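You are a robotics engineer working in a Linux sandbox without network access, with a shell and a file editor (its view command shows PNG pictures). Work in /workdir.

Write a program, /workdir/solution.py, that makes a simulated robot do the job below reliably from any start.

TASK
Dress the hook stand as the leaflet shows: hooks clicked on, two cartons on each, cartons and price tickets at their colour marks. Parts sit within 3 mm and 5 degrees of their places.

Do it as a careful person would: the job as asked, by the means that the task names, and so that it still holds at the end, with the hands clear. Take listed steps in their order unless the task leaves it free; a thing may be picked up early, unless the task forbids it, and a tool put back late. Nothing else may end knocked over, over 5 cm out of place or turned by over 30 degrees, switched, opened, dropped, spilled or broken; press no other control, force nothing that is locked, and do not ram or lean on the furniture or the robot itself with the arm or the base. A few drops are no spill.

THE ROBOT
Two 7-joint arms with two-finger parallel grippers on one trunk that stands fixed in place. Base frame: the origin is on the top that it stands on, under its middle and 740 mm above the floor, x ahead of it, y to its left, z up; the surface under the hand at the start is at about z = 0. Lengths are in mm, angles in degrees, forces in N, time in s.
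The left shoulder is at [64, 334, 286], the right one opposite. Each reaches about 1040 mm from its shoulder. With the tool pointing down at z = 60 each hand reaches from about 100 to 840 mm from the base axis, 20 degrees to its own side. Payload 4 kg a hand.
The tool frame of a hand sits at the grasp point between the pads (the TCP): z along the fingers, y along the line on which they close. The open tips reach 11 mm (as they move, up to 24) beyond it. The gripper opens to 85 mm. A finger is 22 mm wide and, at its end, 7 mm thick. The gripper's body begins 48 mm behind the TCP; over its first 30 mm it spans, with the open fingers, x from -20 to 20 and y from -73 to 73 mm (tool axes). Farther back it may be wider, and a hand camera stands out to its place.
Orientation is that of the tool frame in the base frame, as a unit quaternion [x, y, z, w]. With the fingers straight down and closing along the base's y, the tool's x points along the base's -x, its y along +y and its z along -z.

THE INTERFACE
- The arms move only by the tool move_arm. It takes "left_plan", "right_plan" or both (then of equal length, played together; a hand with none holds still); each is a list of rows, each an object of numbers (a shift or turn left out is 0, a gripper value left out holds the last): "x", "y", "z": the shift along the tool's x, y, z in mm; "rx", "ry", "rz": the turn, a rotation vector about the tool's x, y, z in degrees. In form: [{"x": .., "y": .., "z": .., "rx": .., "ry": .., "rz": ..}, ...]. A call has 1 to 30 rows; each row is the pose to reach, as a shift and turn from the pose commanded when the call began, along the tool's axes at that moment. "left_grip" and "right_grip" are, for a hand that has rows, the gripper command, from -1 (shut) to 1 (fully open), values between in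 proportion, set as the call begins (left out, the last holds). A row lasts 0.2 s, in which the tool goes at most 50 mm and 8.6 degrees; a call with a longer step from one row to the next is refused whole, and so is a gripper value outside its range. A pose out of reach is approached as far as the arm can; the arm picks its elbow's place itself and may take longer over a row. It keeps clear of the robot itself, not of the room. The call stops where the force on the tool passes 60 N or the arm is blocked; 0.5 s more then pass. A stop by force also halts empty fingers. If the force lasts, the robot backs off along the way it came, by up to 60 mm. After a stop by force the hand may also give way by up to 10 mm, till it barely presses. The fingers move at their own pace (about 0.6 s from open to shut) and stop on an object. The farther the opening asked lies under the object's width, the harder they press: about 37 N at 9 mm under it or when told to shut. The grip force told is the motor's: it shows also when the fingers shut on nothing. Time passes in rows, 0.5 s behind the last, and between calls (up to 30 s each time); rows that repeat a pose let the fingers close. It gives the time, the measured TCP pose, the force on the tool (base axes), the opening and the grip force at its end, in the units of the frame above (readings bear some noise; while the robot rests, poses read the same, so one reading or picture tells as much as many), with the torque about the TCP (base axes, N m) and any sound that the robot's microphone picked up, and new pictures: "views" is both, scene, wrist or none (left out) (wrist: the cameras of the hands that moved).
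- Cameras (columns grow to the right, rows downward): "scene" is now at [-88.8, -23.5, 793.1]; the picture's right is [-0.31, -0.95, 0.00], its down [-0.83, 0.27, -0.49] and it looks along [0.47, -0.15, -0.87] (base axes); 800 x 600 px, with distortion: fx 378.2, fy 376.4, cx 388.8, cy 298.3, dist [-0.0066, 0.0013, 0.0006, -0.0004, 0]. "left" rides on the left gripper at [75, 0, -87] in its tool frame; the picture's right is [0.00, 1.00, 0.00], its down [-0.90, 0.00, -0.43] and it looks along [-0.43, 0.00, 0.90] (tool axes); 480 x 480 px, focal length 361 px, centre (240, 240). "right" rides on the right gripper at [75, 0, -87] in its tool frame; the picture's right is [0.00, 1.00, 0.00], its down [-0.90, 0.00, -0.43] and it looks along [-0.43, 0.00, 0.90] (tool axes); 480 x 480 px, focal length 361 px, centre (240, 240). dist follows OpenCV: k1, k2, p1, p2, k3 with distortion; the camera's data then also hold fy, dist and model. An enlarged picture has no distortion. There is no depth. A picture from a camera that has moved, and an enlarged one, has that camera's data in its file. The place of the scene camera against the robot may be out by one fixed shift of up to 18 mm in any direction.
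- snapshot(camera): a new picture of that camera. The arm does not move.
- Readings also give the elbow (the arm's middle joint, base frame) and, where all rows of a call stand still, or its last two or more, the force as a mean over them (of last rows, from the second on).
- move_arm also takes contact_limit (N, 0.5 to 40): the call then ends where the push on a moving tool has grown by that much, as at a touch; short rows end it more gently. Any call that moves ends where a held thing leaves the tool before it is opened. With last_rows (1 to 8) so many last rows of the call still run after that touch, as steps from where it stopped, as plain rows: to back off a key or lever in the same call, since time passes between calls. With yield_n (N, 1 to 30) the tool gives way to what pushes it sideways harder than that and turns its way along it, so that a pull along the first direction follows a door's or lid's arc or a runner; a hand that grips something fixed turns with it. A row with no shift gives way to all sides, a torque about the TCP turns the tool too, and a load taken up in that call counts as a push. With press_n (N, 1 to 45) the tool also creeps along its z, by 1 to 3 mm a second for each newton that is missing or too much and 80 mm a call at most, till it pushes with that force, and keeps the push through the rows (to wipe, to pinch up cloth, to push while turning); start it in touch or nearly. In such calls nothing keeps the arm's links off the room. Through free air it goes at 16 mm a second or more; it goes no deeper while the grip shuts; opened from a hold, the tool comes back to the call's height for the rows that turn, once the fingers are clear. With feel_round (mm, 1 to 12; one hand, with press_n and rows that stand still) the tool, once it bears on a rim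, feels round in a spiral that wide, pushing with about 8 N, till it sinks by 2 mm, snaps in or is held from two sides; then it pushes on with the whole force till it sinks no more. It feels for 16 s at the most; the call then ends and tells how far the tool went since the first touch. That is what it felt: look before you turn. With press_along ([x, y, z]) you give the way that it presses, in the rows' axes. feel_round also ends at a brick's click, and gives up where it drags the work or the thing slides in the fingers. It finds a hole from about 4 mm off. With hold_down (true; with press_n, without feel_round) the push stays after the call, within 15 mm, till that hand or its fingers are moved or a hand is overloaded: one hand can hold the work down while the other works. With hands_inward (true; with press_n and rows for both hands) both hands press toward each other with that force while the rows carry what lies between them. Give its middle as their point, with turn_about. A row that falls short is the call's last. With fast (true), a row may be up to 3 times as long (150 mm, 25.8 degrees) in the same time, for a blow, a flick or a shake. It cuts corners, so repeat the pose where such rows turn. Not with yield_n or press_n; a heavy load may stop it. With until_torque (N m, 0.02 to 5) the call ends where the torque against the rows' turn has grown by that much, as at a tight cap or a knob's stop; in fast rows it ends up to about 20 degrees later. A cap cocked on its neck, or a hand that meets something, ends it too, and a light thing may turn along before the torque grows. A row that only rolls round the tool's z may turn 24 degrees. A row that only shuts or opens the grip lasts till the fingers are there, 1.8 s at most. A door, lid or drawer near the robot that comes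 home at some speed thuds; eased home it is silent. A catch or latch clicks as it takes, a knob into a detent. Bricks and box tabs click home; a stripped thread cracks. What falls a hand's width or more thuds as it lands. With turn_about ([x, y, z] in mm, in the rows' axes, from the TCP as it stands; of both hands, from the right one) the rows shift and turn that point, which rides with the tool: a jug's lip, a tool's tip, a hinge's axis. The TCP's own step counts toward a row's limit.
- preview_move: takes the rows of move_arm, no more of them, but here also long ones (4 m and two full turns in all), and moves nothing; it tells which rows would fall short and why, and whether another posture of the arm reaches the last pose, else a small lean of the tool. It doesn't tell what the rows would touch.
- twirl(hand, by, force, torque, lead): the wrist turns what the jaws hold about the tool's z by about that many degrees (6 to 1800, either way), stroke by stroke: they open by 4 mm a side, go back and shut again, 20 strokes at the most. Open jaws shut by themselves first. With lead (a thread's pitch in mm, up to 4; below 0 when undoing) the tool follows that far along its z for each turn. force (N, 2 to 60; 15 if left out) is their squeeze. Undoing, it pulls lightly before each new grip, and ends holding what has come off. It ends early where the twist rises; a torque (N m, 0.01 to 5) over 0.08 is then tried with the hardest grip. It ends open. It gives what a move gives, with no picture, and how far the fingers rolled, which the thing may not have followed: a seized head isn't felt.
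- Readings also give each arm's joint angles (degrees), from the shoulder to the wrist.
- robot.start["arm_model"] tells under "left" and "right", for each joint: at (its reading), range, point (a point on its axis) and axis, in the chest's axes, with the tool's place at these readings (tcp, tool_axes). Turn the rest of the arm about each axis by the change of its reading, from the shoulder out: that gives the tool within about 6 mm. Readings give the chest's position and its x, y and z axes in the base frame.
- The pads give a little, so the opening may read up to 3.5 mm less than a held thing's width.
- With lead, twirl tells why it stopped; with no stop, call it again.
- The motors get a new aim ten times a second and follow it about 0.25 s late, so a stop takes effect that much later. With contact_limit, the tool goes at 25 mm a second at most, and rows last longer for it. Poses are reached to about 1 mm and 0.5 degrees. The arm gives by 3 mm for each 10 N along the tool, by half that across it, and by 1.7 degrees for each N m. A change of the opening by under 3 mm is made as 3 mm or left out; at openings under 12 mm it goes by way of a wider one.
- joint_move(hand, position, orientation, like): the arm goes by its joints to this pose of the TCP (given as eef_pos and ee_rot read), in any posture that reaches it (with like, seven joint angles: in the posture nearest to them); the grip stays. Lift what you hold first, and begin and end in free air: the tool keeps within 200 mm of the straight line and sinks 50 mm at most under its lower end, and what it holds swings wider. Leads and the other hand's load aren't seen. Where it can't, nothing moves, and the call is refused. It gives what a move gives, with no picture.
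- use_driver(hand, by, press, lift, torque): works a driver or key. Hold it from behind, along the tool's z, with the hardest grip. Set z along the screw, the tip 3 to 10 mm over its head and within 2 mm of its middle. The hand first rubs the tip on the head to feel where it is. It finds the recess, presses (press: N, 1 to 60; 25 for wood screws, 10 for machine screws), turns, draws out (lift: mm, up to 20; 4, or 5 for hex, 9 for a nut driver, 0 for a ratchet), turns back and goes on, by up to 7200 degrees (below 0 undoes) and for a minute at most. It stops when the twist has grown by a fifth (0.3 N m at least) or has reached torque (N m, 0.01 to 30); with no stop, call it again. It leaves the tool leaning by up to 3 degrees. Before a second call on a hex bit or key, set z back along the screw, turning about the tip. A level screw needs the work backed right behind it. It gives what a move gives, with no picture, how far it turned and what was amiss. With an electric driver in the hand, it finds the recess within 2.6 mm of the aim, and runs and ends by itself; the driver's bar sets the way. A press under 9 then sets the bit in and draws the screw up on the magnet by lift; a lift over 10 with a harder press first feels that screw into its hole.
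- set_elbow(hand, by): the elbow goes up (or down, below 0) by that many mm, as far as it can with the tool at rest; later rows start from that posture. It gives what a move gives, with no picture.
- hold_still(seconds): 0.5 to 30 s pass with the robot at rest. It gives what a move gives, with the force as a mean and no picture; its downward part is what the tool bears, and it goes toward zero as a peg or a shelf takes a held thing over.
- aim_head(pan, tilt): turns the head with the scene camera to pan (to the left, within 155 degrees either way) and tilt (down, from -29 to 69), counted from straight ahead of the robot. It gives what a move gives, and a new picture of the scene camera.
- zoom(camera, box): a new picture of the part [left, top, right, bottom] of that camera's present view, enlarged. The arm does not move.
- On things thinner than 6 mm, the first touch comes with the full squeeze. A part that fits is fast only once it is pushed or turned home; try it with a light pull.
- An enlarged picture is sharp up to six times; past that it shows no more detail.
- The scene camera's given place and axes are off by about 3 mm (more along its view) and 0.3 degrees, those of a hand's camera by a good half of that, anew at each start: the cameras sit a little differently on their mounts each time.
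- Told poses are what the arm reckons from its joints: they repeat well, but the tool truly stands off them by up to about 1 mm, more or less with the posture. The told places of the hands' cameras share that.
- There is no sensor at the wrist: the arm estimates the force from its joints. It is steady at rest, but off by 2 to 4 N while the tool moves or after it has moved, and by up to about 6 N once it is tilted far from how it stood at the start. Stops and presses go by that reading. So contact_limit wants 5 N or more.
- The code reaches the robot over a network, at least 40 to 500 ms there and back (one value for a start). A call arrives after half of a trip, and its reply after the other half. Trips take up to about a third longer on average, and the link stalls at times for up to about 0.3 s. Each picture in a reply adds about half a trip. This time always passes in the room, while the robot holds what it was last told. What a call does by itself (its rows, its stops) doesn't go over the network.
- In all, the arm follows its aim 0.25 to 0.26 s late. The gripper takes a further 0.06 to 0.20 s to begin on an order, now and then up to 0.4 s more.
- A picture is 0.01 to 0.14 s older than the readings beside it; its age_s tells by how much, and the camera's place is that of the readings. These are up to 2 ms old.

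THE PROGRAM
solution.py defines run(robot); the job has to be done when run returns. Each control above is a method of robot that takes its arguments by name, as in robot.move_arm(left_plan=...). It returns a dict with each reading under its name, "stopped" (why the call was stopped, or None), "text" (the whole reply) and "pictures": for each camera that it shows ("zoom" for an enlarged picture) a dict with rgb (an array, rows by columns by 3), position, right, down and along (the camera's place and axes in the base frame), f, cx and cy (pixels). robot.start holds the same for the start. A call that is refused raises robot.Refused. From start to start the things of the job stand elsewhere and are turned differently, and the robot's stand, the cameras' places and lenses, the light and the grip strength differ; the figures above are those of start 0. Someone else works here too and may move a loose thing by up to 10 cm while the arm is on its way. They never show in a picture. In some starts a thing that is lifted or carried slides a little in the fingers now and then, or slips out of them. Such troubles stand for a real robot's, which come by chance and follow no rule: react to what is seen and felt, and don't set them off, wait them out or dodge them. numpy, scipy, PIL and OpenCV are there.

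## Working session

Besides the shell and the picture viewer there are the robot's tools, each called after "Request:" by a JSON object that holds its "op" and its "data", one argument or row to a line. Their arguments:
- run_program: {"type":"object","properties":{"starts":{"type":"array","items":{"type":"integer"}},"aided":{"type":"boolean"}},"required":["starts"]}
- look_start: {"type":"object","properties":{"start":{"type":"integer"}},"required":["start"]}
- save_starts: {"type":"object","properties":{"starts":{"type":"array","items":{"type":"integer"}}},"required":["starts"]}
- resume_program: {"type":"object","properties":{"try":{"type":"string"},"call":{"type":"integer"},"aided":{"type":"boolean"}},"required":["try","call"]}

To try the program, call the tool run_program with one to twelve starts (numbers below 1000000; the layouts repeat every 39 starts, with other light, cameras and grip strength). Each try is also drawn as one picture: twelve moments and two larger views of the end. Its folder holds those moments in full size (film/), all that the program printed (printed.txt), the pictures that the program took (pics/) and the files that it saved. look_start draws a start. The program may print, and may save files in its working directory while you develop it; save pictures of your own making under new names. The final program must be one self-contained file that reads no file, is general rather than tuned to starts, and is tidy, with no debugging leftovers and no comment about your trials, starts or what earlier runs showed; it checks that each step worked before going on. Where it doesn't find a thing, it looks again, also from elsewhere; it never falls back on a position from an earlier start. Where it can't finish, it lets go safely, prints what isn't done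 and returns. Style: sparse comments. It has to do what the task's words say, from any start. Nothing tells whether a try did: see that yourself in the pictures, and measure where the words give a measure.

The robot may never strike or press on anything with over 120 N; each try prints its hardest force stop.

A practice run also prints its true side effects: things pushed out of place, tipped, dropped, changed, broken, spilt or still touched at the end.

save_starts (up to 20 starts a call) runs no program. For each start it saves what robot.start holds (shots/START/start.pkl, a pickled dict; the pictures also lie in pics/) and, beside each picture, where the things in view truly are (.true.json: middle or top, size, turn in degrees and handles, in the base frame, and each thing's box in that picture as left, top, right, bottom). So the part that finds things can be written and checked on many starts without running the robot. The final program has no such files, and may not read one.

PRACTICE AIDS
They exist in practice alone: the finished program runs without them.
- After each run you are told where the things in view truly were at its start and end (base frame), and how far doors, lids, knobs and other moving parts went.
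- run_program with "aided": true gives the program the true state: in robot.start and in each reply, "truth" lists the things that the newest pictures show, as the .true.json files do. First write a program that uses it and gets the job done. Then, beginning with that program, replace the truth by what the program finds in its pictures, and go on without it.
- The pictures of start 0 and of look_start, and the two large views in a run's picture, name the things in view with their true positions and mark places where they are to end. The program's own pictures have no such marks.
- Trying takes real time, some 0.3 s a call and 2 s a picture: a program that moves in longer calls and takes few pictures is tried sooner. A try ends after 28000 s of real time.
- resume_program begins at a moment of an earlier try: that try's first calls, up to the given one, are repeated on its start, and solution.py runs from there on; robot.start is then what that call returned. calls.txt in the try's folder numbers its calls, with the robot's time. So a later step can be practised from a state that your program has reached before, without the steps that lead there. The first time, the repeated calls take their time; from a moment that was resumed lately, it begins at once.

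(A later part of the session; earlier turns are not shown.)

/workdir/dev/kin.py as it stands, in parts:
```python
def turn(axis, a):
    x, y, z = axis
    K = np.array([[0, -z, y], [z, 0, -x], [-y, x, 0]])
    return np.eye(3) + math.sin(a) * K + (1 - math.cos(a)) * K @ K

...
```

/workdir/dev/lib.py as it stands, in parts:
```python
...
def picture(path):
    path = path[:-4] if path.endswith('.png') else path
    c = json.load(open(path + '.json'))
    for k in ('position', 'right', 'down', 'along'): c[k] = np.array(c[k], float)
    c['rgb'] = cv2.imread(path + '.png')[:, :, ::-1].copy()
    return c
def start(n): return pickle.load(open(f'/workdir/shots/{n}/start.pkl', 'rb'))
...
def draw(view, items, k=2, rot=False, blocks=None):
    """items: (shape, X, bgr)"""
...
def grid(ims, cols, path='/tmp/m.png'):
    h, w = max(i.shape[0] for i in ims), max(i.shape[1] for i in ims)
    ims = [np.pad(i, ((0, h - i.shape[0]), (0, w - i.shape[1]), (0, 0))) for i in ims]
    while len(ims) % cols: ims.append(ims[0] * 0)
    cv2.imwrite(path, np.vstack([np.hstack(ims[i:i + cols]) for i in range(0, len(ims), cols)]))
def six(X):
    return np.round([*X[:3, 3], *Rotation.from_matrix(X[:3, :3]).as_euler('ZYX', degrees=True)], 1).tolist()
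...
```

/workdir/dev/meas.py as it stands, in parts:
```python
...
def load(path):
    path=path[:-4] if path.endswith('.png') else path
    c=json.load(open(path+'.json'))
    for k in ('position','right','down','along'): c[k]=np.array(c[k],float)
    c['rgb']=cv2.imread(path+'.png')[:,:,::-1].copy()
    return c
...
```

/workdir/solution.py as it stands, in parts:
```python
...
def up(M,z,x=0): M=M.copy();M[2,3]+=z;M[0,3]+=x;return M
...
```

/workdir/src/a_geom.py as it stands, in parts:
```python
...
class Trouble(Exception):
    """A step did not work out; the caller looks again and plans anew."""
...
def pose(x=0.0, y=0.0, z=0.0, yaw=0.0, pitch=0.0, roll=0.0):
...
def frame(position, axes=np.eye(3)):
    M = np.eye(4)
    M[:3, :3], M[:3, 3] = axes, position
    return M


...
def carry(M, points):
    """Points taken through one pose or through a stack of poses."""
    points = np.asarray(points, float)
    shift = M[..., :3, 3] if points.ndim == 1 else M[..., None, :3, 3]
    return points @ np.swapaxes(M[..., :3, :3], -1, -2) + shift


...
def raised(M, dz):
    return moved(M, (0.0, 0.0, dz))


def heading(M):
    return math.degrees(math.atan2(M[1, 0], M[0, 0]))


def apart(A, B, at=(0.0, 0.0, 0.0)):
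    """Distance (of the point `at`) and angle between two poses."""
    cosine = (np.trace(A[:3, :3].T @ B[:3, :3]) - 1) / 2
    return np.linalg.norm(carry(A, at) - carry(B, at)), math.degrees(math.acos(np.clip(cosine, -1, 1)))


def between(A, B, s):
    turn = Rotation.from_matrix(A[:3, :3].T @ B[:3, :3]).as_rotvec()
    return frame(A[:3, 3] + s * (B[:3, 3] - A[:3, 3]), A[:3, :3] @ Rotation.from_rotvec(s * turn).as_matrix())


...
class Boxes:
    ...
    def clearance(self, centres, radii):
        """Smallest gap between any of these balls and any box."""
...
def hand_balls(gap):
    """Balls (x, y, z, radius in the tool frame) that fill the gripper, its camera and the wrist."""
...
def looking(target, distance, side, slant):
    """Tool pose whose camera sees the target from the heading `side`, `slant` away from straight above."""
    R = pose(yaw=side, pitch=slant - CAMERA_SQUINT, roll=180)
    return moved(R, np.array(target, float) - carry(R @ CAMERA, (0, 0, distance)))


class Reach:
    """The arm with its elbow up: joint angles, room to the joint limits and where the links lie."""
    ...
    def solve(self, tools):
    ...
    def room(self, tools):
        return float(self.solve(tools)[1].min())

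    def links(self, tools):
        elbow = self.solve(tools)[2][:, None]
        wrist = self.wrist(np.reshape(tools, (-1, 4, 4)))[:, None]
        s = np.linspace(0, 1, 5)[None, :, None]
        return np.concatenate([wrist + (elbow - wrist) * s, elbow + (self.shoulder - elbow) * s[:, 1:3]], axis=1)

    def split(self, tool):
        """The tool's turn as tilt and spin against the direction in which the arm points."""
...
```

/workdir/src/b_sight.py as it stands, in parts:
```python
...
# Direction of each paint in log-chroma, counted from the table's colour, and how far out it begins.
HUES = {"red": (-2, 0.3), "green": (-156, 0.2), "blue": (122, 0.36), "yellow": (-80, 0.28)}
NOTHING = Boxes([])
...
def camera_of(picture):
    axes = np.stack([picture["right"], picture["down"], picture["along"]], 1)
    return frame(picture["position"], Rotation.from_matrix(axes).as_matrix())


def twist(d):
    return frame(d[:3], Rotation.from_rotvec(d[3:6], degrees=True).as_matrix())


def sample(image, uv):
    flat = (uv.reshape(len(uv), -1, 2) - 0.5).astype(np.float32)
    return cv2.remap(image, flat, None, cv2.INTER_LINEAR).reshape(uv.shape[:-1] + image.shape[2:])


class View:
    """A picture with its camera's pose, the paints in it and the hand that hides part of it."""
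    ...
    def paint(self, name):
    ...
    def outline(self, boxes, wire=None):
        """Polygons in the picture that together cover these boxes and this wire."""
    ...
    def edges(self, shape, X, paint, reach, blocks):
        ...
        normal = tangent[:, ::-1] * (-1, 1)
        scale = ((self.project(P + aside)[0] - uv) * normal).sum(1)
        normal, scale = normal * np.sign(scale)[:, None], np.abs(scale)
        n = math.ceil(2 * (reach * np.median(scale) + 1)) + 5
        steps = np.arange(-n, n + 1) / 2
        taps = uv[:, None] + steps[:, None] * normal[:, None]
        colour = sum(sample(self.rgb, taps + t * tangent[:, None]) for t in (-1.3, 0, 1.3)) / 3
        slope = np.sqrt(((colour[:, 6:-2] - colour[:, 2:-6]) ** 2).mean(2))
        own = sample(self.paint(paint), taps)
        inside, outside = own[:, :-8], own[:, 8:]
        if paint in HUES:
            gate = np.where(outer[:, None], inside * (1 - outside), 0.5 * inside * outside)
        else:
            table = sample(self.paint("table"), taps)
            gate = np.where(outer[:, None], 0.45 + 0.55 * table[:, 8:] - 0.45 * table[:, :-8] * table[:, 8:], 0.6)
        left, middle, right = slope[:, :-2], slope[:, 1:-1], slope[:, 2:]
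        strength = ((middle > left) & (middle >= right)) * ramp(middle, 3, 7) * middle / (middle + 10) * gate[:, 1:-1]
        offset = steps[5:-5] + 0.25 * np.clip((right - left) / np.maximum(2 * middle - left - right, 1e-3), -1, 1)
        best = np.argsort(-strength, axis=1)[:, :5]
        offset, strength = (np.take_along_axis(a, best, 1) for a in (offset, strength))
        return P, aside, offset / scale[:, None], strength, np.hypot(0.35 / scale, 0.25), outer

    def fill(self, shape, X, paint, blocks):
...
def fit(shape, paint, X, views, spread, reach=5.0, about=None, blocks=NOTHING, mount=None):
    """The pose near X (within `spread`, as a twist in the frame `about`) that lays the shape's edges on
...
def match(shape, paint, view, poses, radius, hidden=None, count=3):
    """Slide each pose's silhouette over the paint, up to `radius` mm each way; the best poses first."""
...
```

View /tmp/m.png

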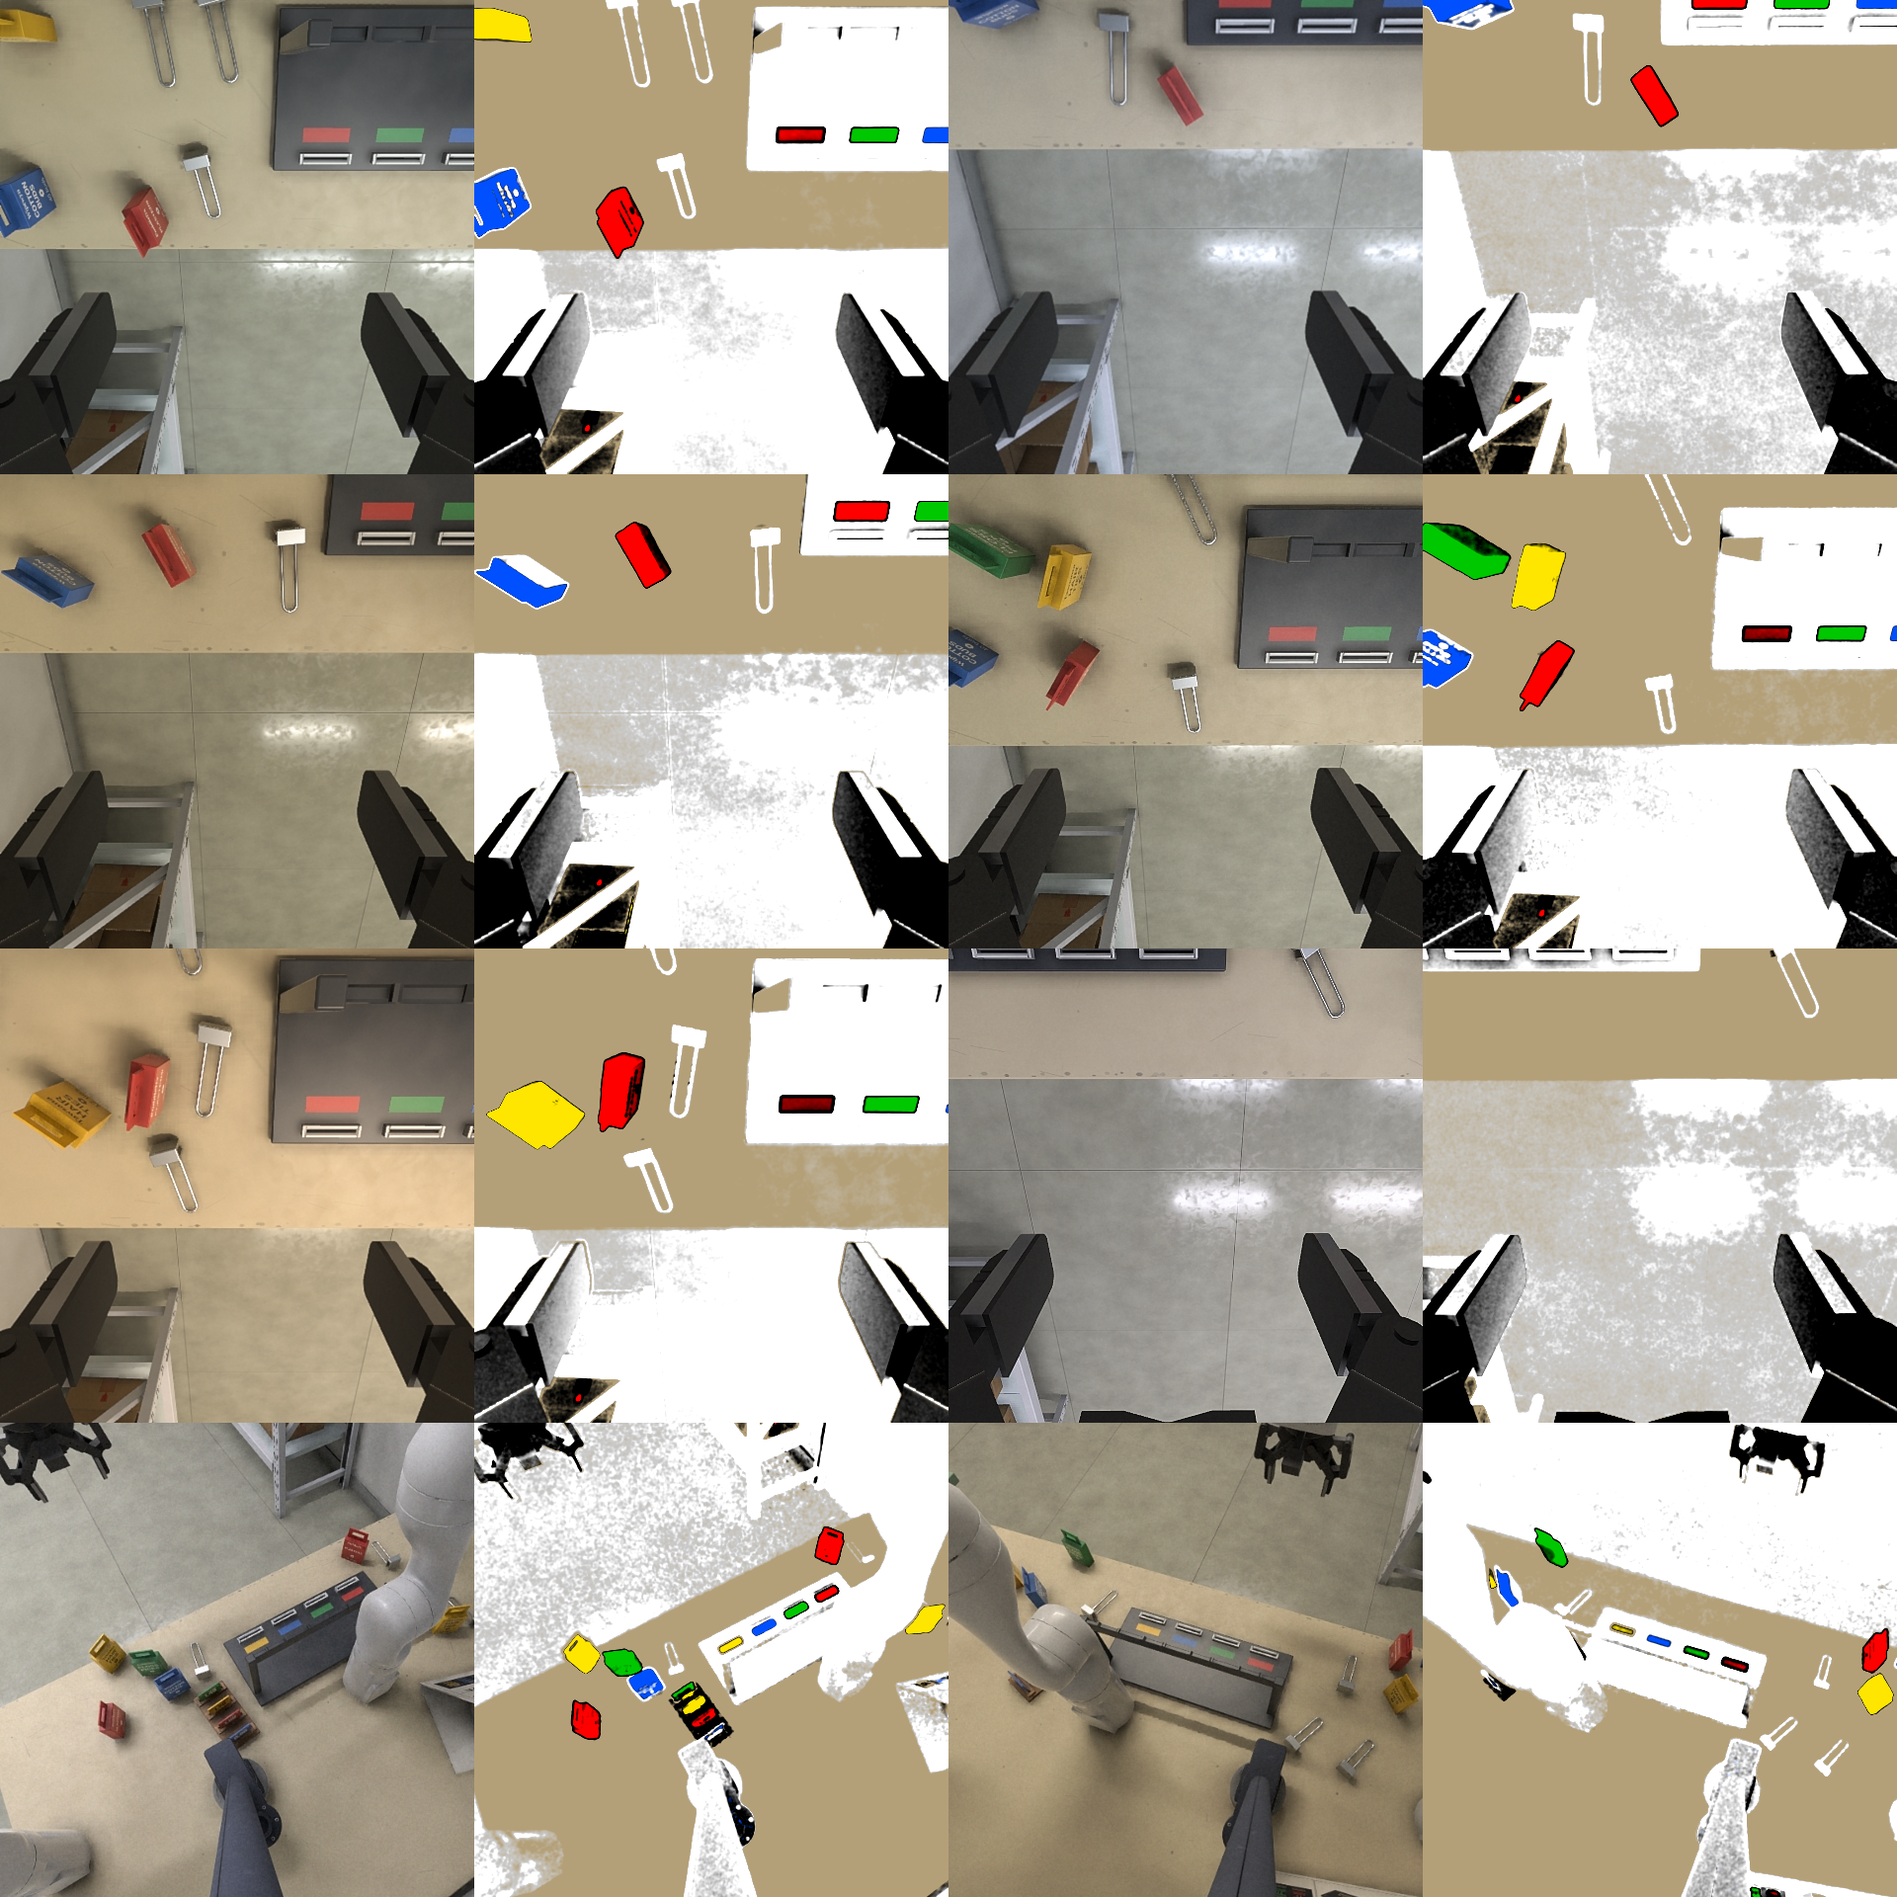

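```bash
cd /workdir && python3 - <<'EOF'
p='/workdir/src/b_sight.py'
s=open(p).read()
s=s.replace('''HUES = {"red": (-2, 0.3), "green": (-156, 0.2), "blue": (122, 0.36), "yellow": (-80, 0.28)}''','''HUES = {"red": (2, 0.18), "green": (-162, 0.15), "blue": (122, 0.36), "yellow": (-80, 0.28)}''')
s=s.replace('''        own = sample(self.paint(paint), taps)
        inside, outside = own[:, :-8], own[:, 8:]
        if paint in HUES:
            gate = np.where(outer[:, None], inside * (1 - outside), 0.5 * inside * outside)
        else:
            table = sample(self.paint("table"), taps)
            gate = np.where(outer[:, None], 0.45 + 0.55 * table[:, 8:] - 0.45 * table[:, :-8] * table[:, 8:], 0.6)
''','''        table = sample(self.paint("table"), taps)
        onto_table = table[:, 8:] * (1 - table[:, :-8])
        if paint in HUES:
            own = sample(self.paint(paint), taps)
            inside, outside = own[:, :-8], own[:, 8:]
            gate = np.where(outer[:, None], np.maximum(inside * (1 - outside), 0.7 * onto_table), 0.5 * inside * outside)
        else:
            gate = np.where(outer[:, None], 0.5 * (1 - table[:, :-8] * table[:, 8:] * 0.6 + onto_table), 0.5)
''')
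s+='''

RESTING = (12, 12, 0.7, 0.4, 0.4, 12)


def merit(result):
    return result.support + 0.5 * result.fill


def find_stand(view, spots):
    """The stand, with its middle near one of these spots, in any turn."""
    hits = []
    for spot in spots:
        poses = [pose(*spot, 0, yaw) @ pose(-STAND.middle[0]) for yaw in range(0, 360, 15)]
        hits += match(STAND, "stand", view, poses, 70, count=2)
    hits = sorted(hits, key=lambda hit: -hit[0])[:8]
    return max((fit(STAND, "stand", X, [view], (30, 30, 6, 0.3, 0.3, 12), 20) for _, X in hits), key=merit)
'''
open(p,'w').write(s)
EOF
cat > /tmp/t.py <<'EOF'
import sys,time; sys.path.insert(0,'/workdir/dev')
from lib import *
ims=[]
for n in range(26):
    p=start(n)['pictures']['scene']; t=time.time(); v=View(p,camera_of(p))
    r=find_stand(v,itertools.product(range(160,520,110),range(-440,441,110)))
    print(n,six(r.X),np.round(r[1:],2),round(time.time()-t,1))
    if n in (0,4,12,19): ims.append(draw(v,[(STAND,r.X,(0,255,0))],k=2)[250:850,400:1300])
grid(ims,2)
EOF
python3 /tmp/t.py
```

```text
0 [264.0, -301.8, -5.1, -0.1, 0.3, 0.1] [  0.92 310.     0.92] 3.7
1 [263.4, -310.3, -7.3, -0.2, 0.0, 0.0] [  0.88 311.     0.9 ] 3.8
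2 [217.8, -251.2, -1.6, -0.1, 0.0, 0.0] [  0.87 304.     0.94] 3.8
3 [294.0, -309.8, -5.5, -0.2, 0.2, 0.0] [  0.96 313.     0.96] 3.9
4 [160.5, -257.2, 2.3, -0.2, 0.0, -0.0] [  0.68 298.     0.96] 3.4
5 [262.5, -296.6, -2.3, 0.1, 0.2, 0.0] [  0.91 311.     0.93] 3.6
6 [314.5, -239.2, -2.8, -0.4, -0.1, 0.1] [  0.92 302.     0.95] 3.6
7 [318.8, -249.8, -0.1, -0.4, 0.0, 0.1] [  0.9  301.     0.94] 3.7
8 [310.8, -242.1, -4.7, -0.2, 0.0, 0.0] [  0.9  301.     0.95] 4.2
9 [300.9, -265.1, 0.1, -0.3, 0.0, -0.0] [  0.91 305.     0.94] 4.2
10 [152.6, -310.1, 0.6, -0.1, 0.2, -0.1] [  0.65 308.     0.94] 4.3
11 [195.7, -196.1, -0.6, 0.0, 0.3, 0.0] [  0.95 314.     0.9 ] 3.2
12 [161.2, -302.5, -6.3, 0.2, 0.3, 0.0] [  0.61 308.     0.93] 4.1
13 [312.9, -255.0, -1.7, 0.1, 0.1, 0.2] [  0.92 305.     0.93] 3.4
14 [304.9, -256.8, 2.5, -0.0, -0.2, 0.0] [  0.93 299.     0.88] 3.7
15 [213.8, -244.5, -4.0, -0.2, 0.2, 0.0] [  0.84 302.     0.95] 4.2
16 [220.2, -197.0, -9.8, -0.0, -0.1, 0.1] [  0.89 317.     0.89] 3.6
17 [251.8, -243.3, 1.3, -0.0, -0.0, -0.1] [  0.89 304.     0.93] 4.1
18 [295.0, -209.0, 0.7, 0.2, 0.1, -0.2] [  0.91 300.     0.96] 3.7
19 [155.9, 209.5, 0.9, 0.1, 0.3, 0.1] [  0.75 309.     0.91] 4.0
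20 [209.9, -312.2, -2.5, -0.2, 0.0, -0.0] [  0.84 309.     0.83] 4.0
21 [193.6, -254.3, 0.7, -0.1, 0.3, -0.0] [  0.82 298.     0.92] 4.2
22 [310.7, -264.5, -1.4, -0.2, -0.0, 0.0] [  0.93 305.     0.92] 2.9
23 [297.8, -245.9, -1.0, 0.3, 0.0, 0.1] [  0.93 305.     0.97] 3.5
24 [315.4, -259.7, -0.3, 0.4, -0.2, -0.0] [  0.97 301.     0.95] 3.4
25 [301.5, -240.2, 0.6, -0.0, -0.1, 0.1] [  0.9  303.     0.95] 3.1
```

View /tmp/m.png

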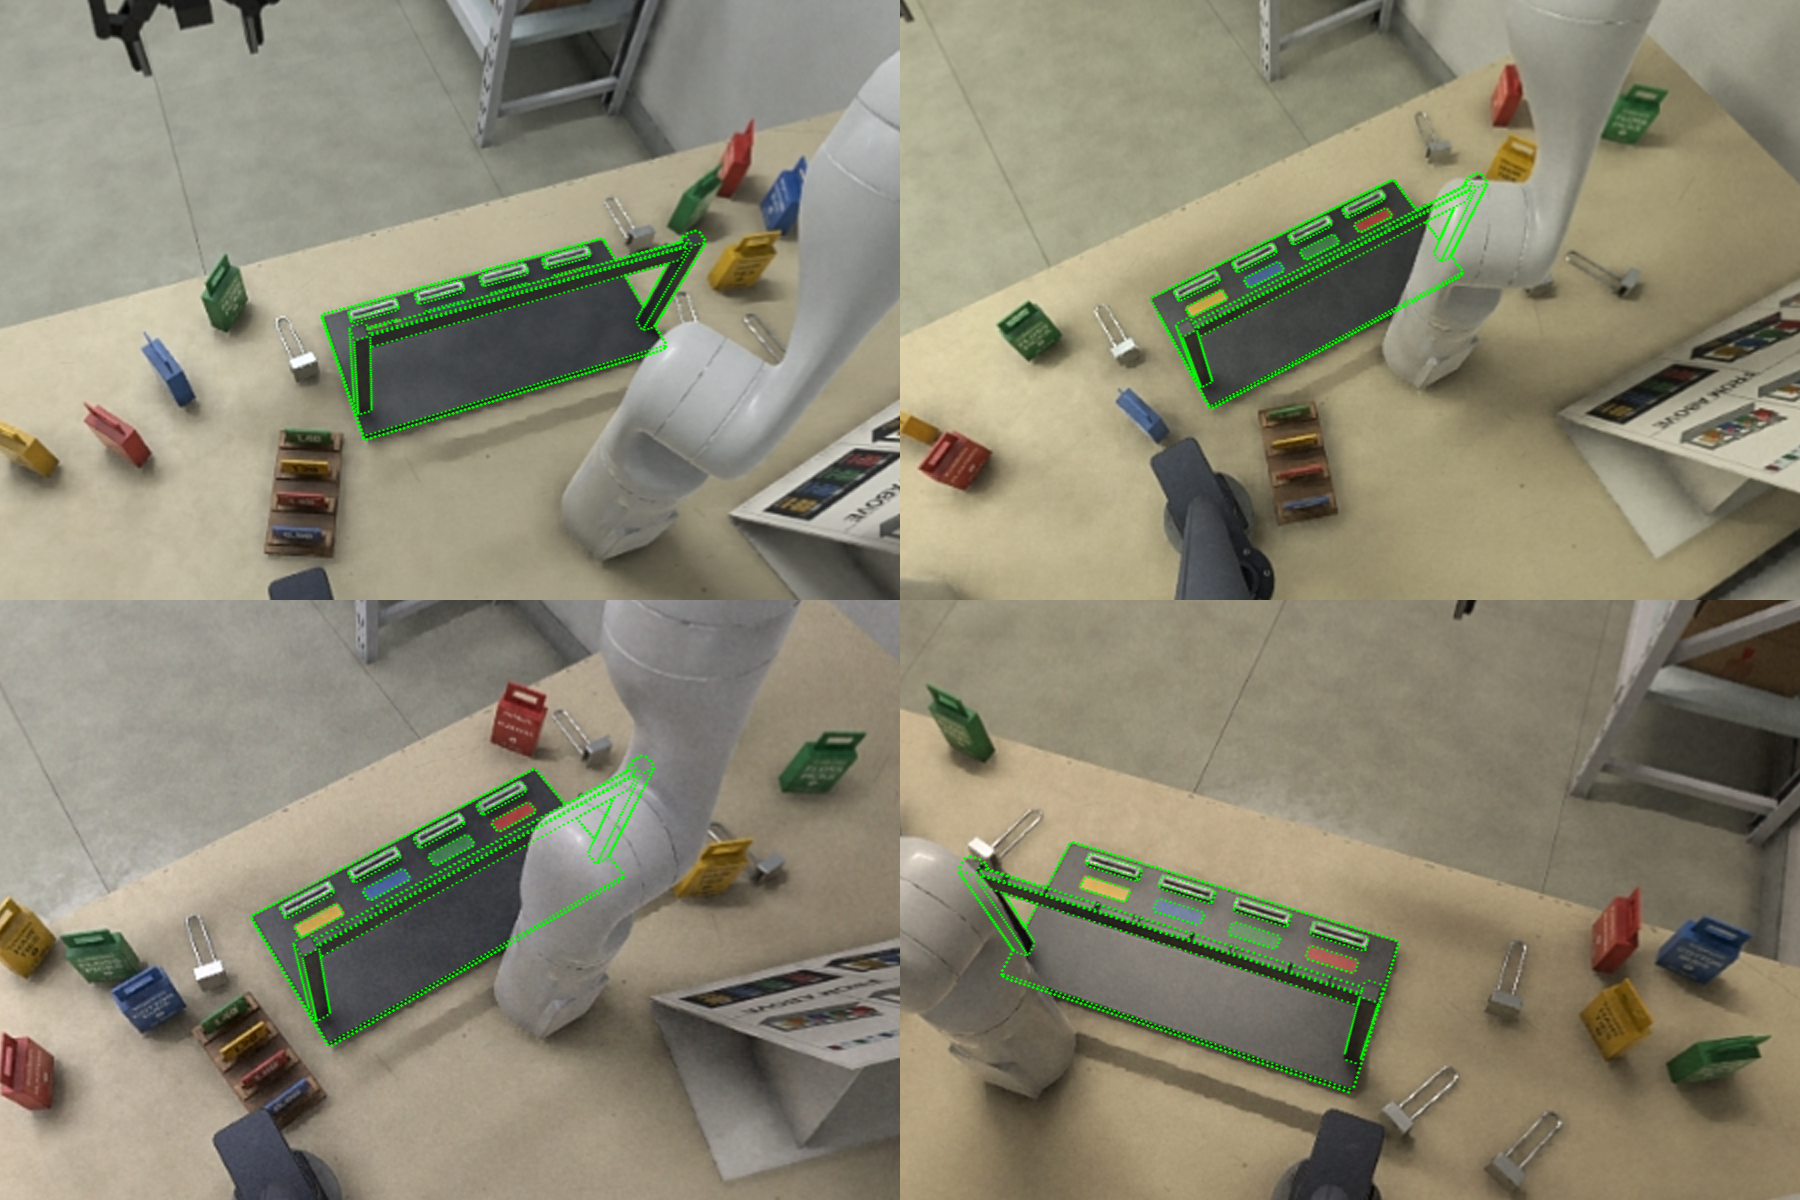

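```bash
cd /workdir && cat > /tmp/t.py <<'EOF'
import sys,time; sys.path.insert(0,'/workdir/dev')
from lib import *
ims=[]
pan=-18.2
def boxes(): return [box((-48,48),(-48,48),(0,50),pose(yaw=pan)), box((-45,75),(-28,28),(50,115),pose(yaw=pan)), box((-20,20),(-20,20),(115,800),pose(yaw=pan)),box((10,110),(-380,-280),(0,340)),box((10,110),(380,280),(0,340))]
for f in ('008_start0/pics/009_right','008_start0/pics/044_right','008_start0/pics/047_right','009_start0/pics/007_left','008_start0/pics/027_scene','007_start0/pics/005_right','007_start0/pics/008_right','007_start0/pics/012_right'):
    p=picture('runs/'+f); v=View(p,camera_of(p),np.zeros(3))
    im=cv2.resize(p['rgb'][:,:,::-1],None,fx=1,fy=1)
    for poly in v.outline(boxes()): cv2.polylines(im,[np.int32(poly)],True,(0,255,0),1)
    ims.append(im[-480:,160:640] if 'scene' in f else im[::-1,::-1])
grid(ims,4)
EOF
python3 /tmp/t.py
```

```text
(no output)
```

View /tmp/m.png

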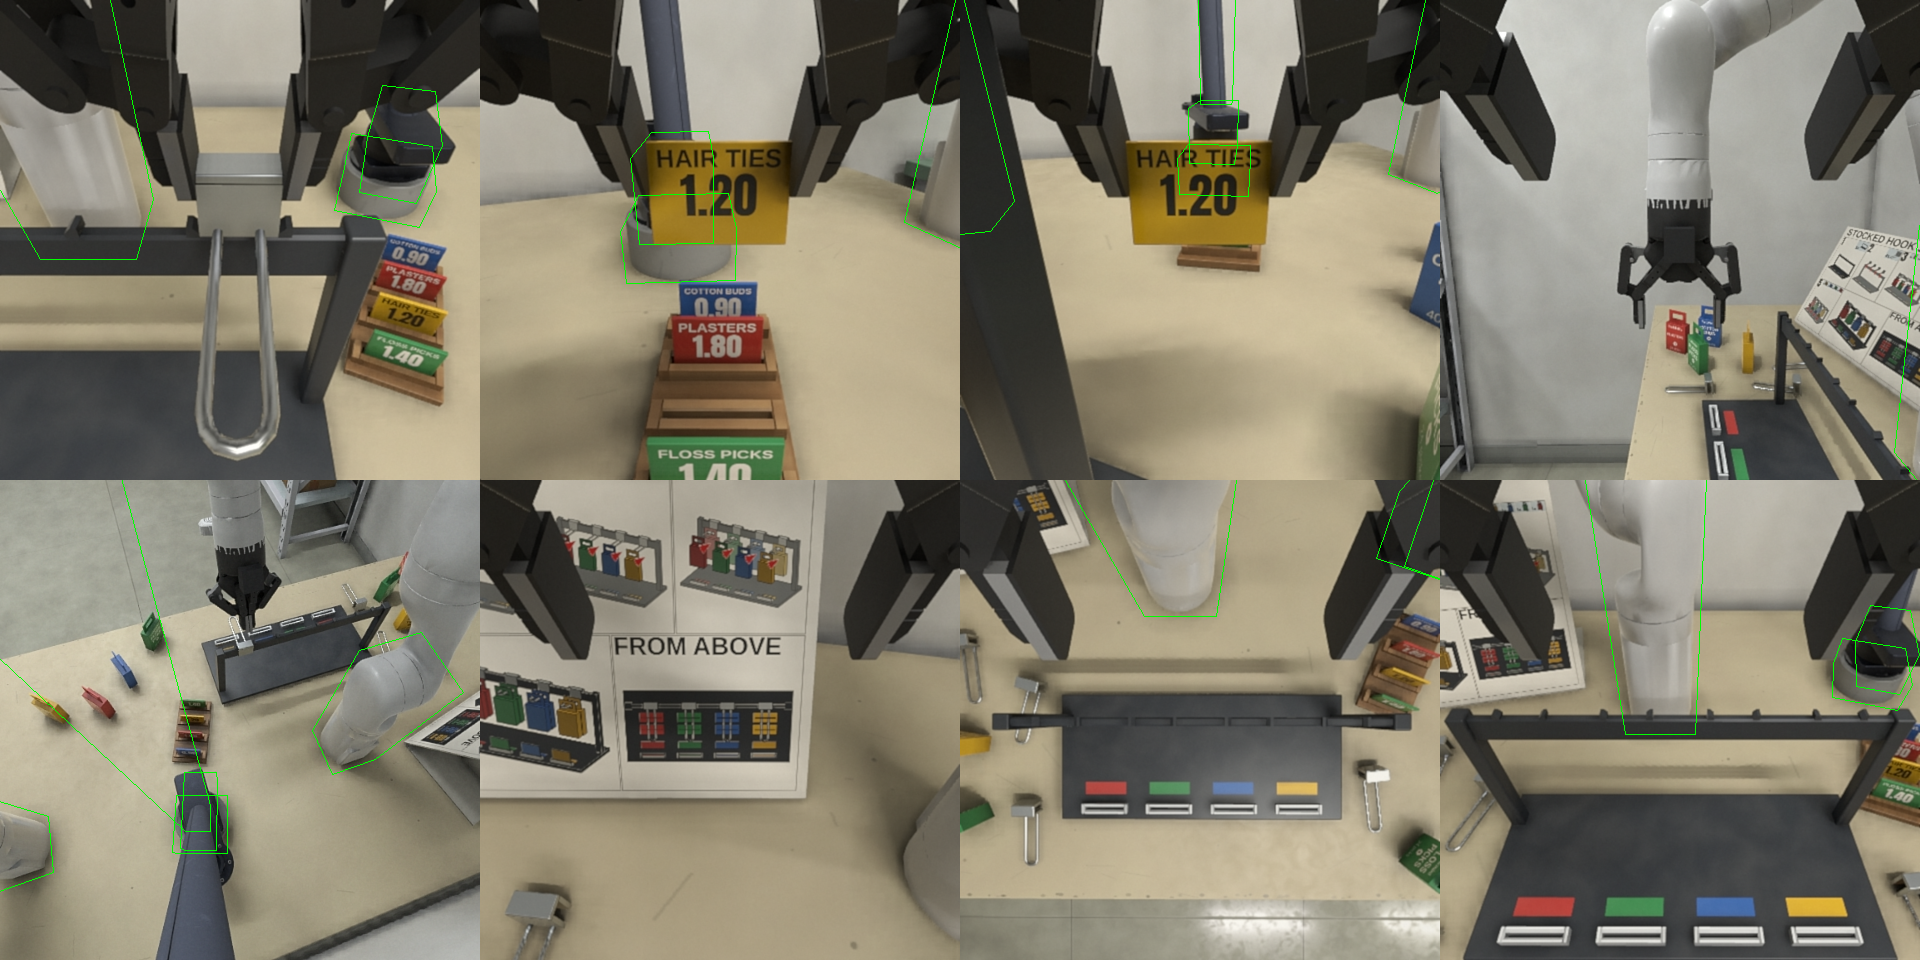

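```bash
cd /workdir && cat > src/c_arm.py <<'EOF'
# ---------------------------------------------------------------- moving

def paced(way, step, turn=8.0):
    """The way cut into equal rows, its first pose left out."""
    costs = [max(d / step, a / turn, 1e-6) for d, a in map(apart, way, way[1:])]
    marks = np.concatenate([[0], np.cumsum(costs)])
    places = np.interp(np.linspace(0, marks[-1], math.ceil(marks[-1]) + 1)[1:], marks, range(len(way)))
    return [between(way[int(s)], way[min(int(s) + 1, len(way) - 1)], s % 1) for s in places]


class Arm:
    """Sends one arm its rows, keeps track of its tool and takes its pictures."""

    def __init__(self, robot, side):
        self.robot, self.side = robot, side
        self.reach = Reach(robot.start["arm_model"][side], np.array(robot.start["chest position"]))
        self.seats, self.trim, self.balance, self.view = [], np.eye(4), None, None
        self.note(robot.start)
        self.aim = self.tool

    def note(self, reply):
        self.reply = reply
        self.tool = frame(self.read("eef_pos"), Rotation.from_quat(self.read("ee_rot")).as_matrix())
        self.gap = float(self.read("finger_gap"))

    def read(self, name):
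        return np.array(self.reply[f"{self.side}_{name}"], float)

    def heard(self, sound):
        return any(text.startswith("heard") and sound in text for text in self.reply["text"].splitlines())

    def develop(self):
        """The camera's place is told more finely than the tool's, so the tool is taken from it."""
        picture = self.reply["pictures"][self.side]
        camera = camera_of(picture)
        seat = inv(CAMERA) @ inv(self.tool) @ camera
        self.seats.append([*seat[:3, 3], *Rotation.from_matrix(seat[:3, :3]).as_rotvec(degrees=True)])
        self.aim = self.tool = camera @ inv(CAMERA @ twist(np.mean(self.seats, axis=0)))
        balls = hand_balls(self.gap)
        balls = balls[balls[:, 2] > -90]
        balls[:, :3] = carry(self.tool, balls[:, :3])
        self.view = View(picture, camera @ self.trim, self.balance, balls)
        self.balance = self.view.balance
        return self.view

    def look(self):
        self.note(self.robot.snapshot(camera=self.side) | {k: v for k, v in self.reply.items() if k != "pictures"})
        return self.develop()

    def go(self, *legs, step=45.0, opening=None, look=False, touch=None):
        """Go along the legs, each a pose or a way. Tells whether a touch of `touch` N ended the move."""
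        rows = []
        for leg in legs:
            last = rows[-1] if rows else self.aim
            rows += rows[-1:] + paced([last, *np.reshape(leg, (-1, 4, 4))], step)
        rows += rows[-1:] * (look and touch is None)
        calls = math.ceil(len(rows) / 30)
        for n, chunk in enumerate(np.array_split(np.array(rows), calls), 1):
            order = {f"{self.side}_plan": [self.row(M) for M in chunk]}
            if opening is not None:
                order[f"{self.side}_grip"] = float(np.clip(2 * opening / FULL_GAP - 1, -1, 1))
            if touch is not None:
                order["contact_limit"] = touch
            if look and n == calls:
                order["views"] = "wrist"
            self.note(self.robot.move_arm(**order))
            stopped = self.reply["stopped"]
            self.aim = self.tool if stopped else chunk[-1]
            if stopped and touch is not None and "contact" in stopped:
                return True
            if stopped:
                raise Trouble(stopped)
        if look:
            self.develop()
        return False

    def row(self, M):
        step = inv(self.aim) @ M
        values = [*step[:3, 3], *Rotation.from_matrix(step[:3, :3]).as_rotvec(degrees=True)]
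        return dict(zip(("x", "y", "z", "rx", "ry", "rz"), map(float, values)))

    def fingers(self, opening):
        self.go(self.aim, opening=opening)

    def fold(self, M):
        """Go by the joints to this pose, with the elbow up."""
        self.note(self.robot.joint_move(
            hand=self.side, position=M[:3, 3].tolist(), orientation=Rotation.from_matrix(M[:3, :3]).as_quat().tolist(),
            like=self.reach.solve(M)[0][0].tolist()))
        self.aim = self.tool

    def sag(self):
        """How far the elbow stands from its highest place."""
        return np.linalg.norm(self.reach.solve(self.tool)[2][0] - self.read("elbow"))

    def lift_elbow(self):
        self.note(self.robot.set_elbow(hand=self.side, by=200))
        self.aim = self.tool
EOF
cat > dev/trace.py <<'EOF'


# ---- development only: record and trace
import pickle as _pickle, time as _time, traceback as _tb
_run = run
class _Tap:
    def __init__(s, robot):
        s.r, s.Refused, s.start, s.log, s.n = robot, robot.Refused, robot.start, [], 0
        s.keep('start', {}, robot.start)
    def keep(s, name, args, reply):
        r = dict(reply)
        if r.get('pictures'):
            r['pictures'] = {k: dict(p, rgb=cv2.imencode('.png', np.ascontiguousarray(p['rgb']))[1]) for k, p in r['pictures'].items()}
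        with open('replies.pkl', 'ab') as f: _pickle.dump((name, args, r), f)
    def __getattr__(s, name):
        def call(**args):
            try:
                reply = getattr(s.r, name)(**args)
            except s.Refused as e:
                s.keep(name, args, {'refused': str(e)}); note('REFUSED', name, str(e)[:200]); raise
            s.n += 1; _T['n'] = s.n; _T['clock'] = reply.get('clock', _T['clock'])
            s.keep(name, args, reply)
            h = [l for l in reply.get('text', '').split('\n') if l.startswith('heard')]
            if reply.get('stopped') or h: note('  !', (reply.get('stopped') or '')[:150], h)
            return reply
        return call
_T = dict(n=0, clock=0)
def note(*a):
    with open('trace.txt', 'a') as f: print(f"[{_T['n']:3d} {_T['clock']:6.1f}]", *a, file=f)
def six(X):
    return np.round([*X[:3, 3], *Rotation.from_matrix(X[:3, :3]).as_euler('ZYX', degrees=True)], 1).tolist()
def run(robot):
    t = _time.process_time()
    try:
        _run(_Tap(robot))
    except Exception:
        note(_tb.format_exc()); print(_tb.format_exc())
    print('calls', _T['n'], 'clock', _T['clock'], 'cpu', round(_time.process_time() - t))
EOF
cat > dev/build.sh <<'EOF'
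#!/bin/bash
# build.sh [extra file]: development build with tracing
cd /workdir
python3 - "$@" <<'PY'
import glob,sys
parts=[open(f).read() for f in sorted(glob.glob('src/*.py'))+sys.argv[1:]]
open('solution.py','w').write('\n\n'.join(parts)+open('dev/trace.py').read())
PY
python3 -m py_compile solution.py
EOF
chmod +x dev/build.sh
python3 - <<'EOF'
import pickle
s=pickle.load(open('/workdir/shots/0/start.pkl','rb'))
print(s['text'][:1500])
EOF
grep -h -i "stop" runs/*/printed.txt | sed 's/.*stop //' | sort | uniq -c | sort -rn | head
```

```text
clock: 0.0
left_eef_pos: [457.7, -44.1, 368.9]
left_ee_rot: [0.0, 1.0, 0.0, 0.0]
left_force: [0.0, 0.0, 0.0]
left_torque: [0.0, 0.0, 0.0]
left_finger_gap: 85.2
left_finger_force: 0.1
left_joint angles: [46.0, 33.8, 6.7, 48.3, -3.8, 98.1, 139.1]
left_elbow: [227.1, 165.1, 634.8]
right_eef_pos: [210.4, -781.2, 265.1]
right_ee_rot: [0.0, 1.0, 0.0, 0.0]
right_force: [0.0, 0.0, 0.0]
right_torque: [0.0, 0.0, 0.0]
right_finger_gap: 85.2
right_finger_force: 0.0
right_joint angles: [-58.4, 25.1, 20.4, 83.2, -8.9, 73.3, -100.4]
right_elbow: [150.1, -487.1, 665.9]
chest position: [0.1, -0.0, 285.8]
chest axes: [[1.0, 0.0004, 0.0], [-0.0004, 1.0, 0.0], [0.0, 0.0, 1.0]]
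head pan, tilt: [-18.2, 60.5]
     62  []
     14 None ["right joints allow a turn about the tool's z of: [150.0, -300.0]"]
      3 None []
      3 None ["right joints allow a turn about the tool's z of: [70.0, -290.0]"]
      3 None ["right joints allow a turn about the tool's z of: [280.0, -200.0]"]
      3 None ["right joints allow a turn about the tool's z of: [230.0, -290.0]"]
      2 None ["right joints allow a turn about the tool's z of: [200.0, -270.0]"]
      2 None ["right joints allow a turn about the tool's z of: [190.0, -200.0]"]
      2 None ["right joints allow a turn about the tool's z of: [170.0, -310.0]"]
      2  ['heard: snap']
```

```bash
cd /workdir && cat > /tmp/survey.py <<'EOF'
def run(robot):
    start = robot.start
    head = View(start["pictures"]["scene"], camera_of(start["pictures"]["scene"]))
    S = find_stand(head, itertools.product(range(160, 520, 110), range(-440, 441, 110))).X
    S = pose(*S[:2, 3], 0, heading(S))
    arms = sorted((Arm(robot, s) for s in ("left", "right")), key=lambda a: np.linalg.norm(a.reach.shoulder - S[:3, 3]))
    arm, other = arms
    x, y, _ = other.reach.shoulder
    other.fold(pose(x + 400, y, 1020, pitch=70) @ pose(yaw=180 * 0))
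    note('parked', six(other.tool), other.read('joint angles'))
    fixed = [box((-55, 50), (-50, 50), (0, 100)), box((-40, 82), (-27, 27), (85, 120)), box((-110, 22), (-25, 25), (115, 850)),
             box((x - 70, x + 70), (y - 70, y + 70), (0, 800)), box((-600, 250), (-900, 900), (0, 280), S), box((-2000, 2000), (-900, -850), (0, 900), S)]
    boxes = Boxes(fixed)
    balls = hand_balls(85)
    def gap(way):
        way = np.reshape(way, (-1, 4, 4))
        return min(boxes.clearance(carry(way, balls[:, :3]), balls[:, 3]), boxes.clearance(arm.reach.links(way), 50.0) + 200)
    def travel(B):
        for height, bulge in itertools.product((0, 380, 450), (0, 80, -80, 160, -160)):
            way = arm.reach.arc(arm.tool, B, height, 2, bulge)
            if arm.reach.room(way) > 0 and (gap(way) > 10 or height == 450): break
        else: note('no way')
        arm.aim = arm.tool
        arm.go(way, look=True, opening=85)
        note('at', six(arm.tool), np.round(apart(arm.tool, B), 1), arm.read('joint angles').round(), arm.reach.solve(B)[0].round(), 'sag', round(arm.sag()), height, bulge)
        if arm.sag() > 80:
            arm.lift_elbow(); note('lifted', arm.read('joint angles').round(), round(arm.sag()))
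    note('start sag', arm.sag(), arm.read('joint angles'), arm.reach.solve(arm.tool)[0].round())
    if np.abs(arm.read('joint angles') - arm.reach.solve(arm.tool)[0]).max() > 90:
        arm.fold(raised(arm.tool, 60))
    def spot(target, distance, side=None, slants=(15, 25, 5, 35, -5, -15, -25, 45)):
        out = target[:2] - arm.reach.shoulder[:2]
        side = math.degrees(math.atan2(out[1], out[0])) if side is None else side
        for slant in slants:
            for d in (0, 30, -30, 60, -60):
                B = looking(target, distance, side + d, slant)
                if arm.reach.room(B) > 4 and gap(B) > 15:
                    note('view', side + d, slant)
                    return travel(B)
        note('no view')
    for y in (-500, -260): spot(carry(S, (20, y, 0)), 470)
    for side in (-65, 0, 65): spot(carry(S, (70, 0, 40)), 430, side, (30, 20, 40))
    for y in (260, 500): spot(carry(S, (20, y, 0)), 470)
    spot(carry(S, (-130, 300, 0)), 450)
    robot.snapshot(camera='scene')
EOF
dev/build.sh /tmp/survey.py
```

```text
(no output)
```

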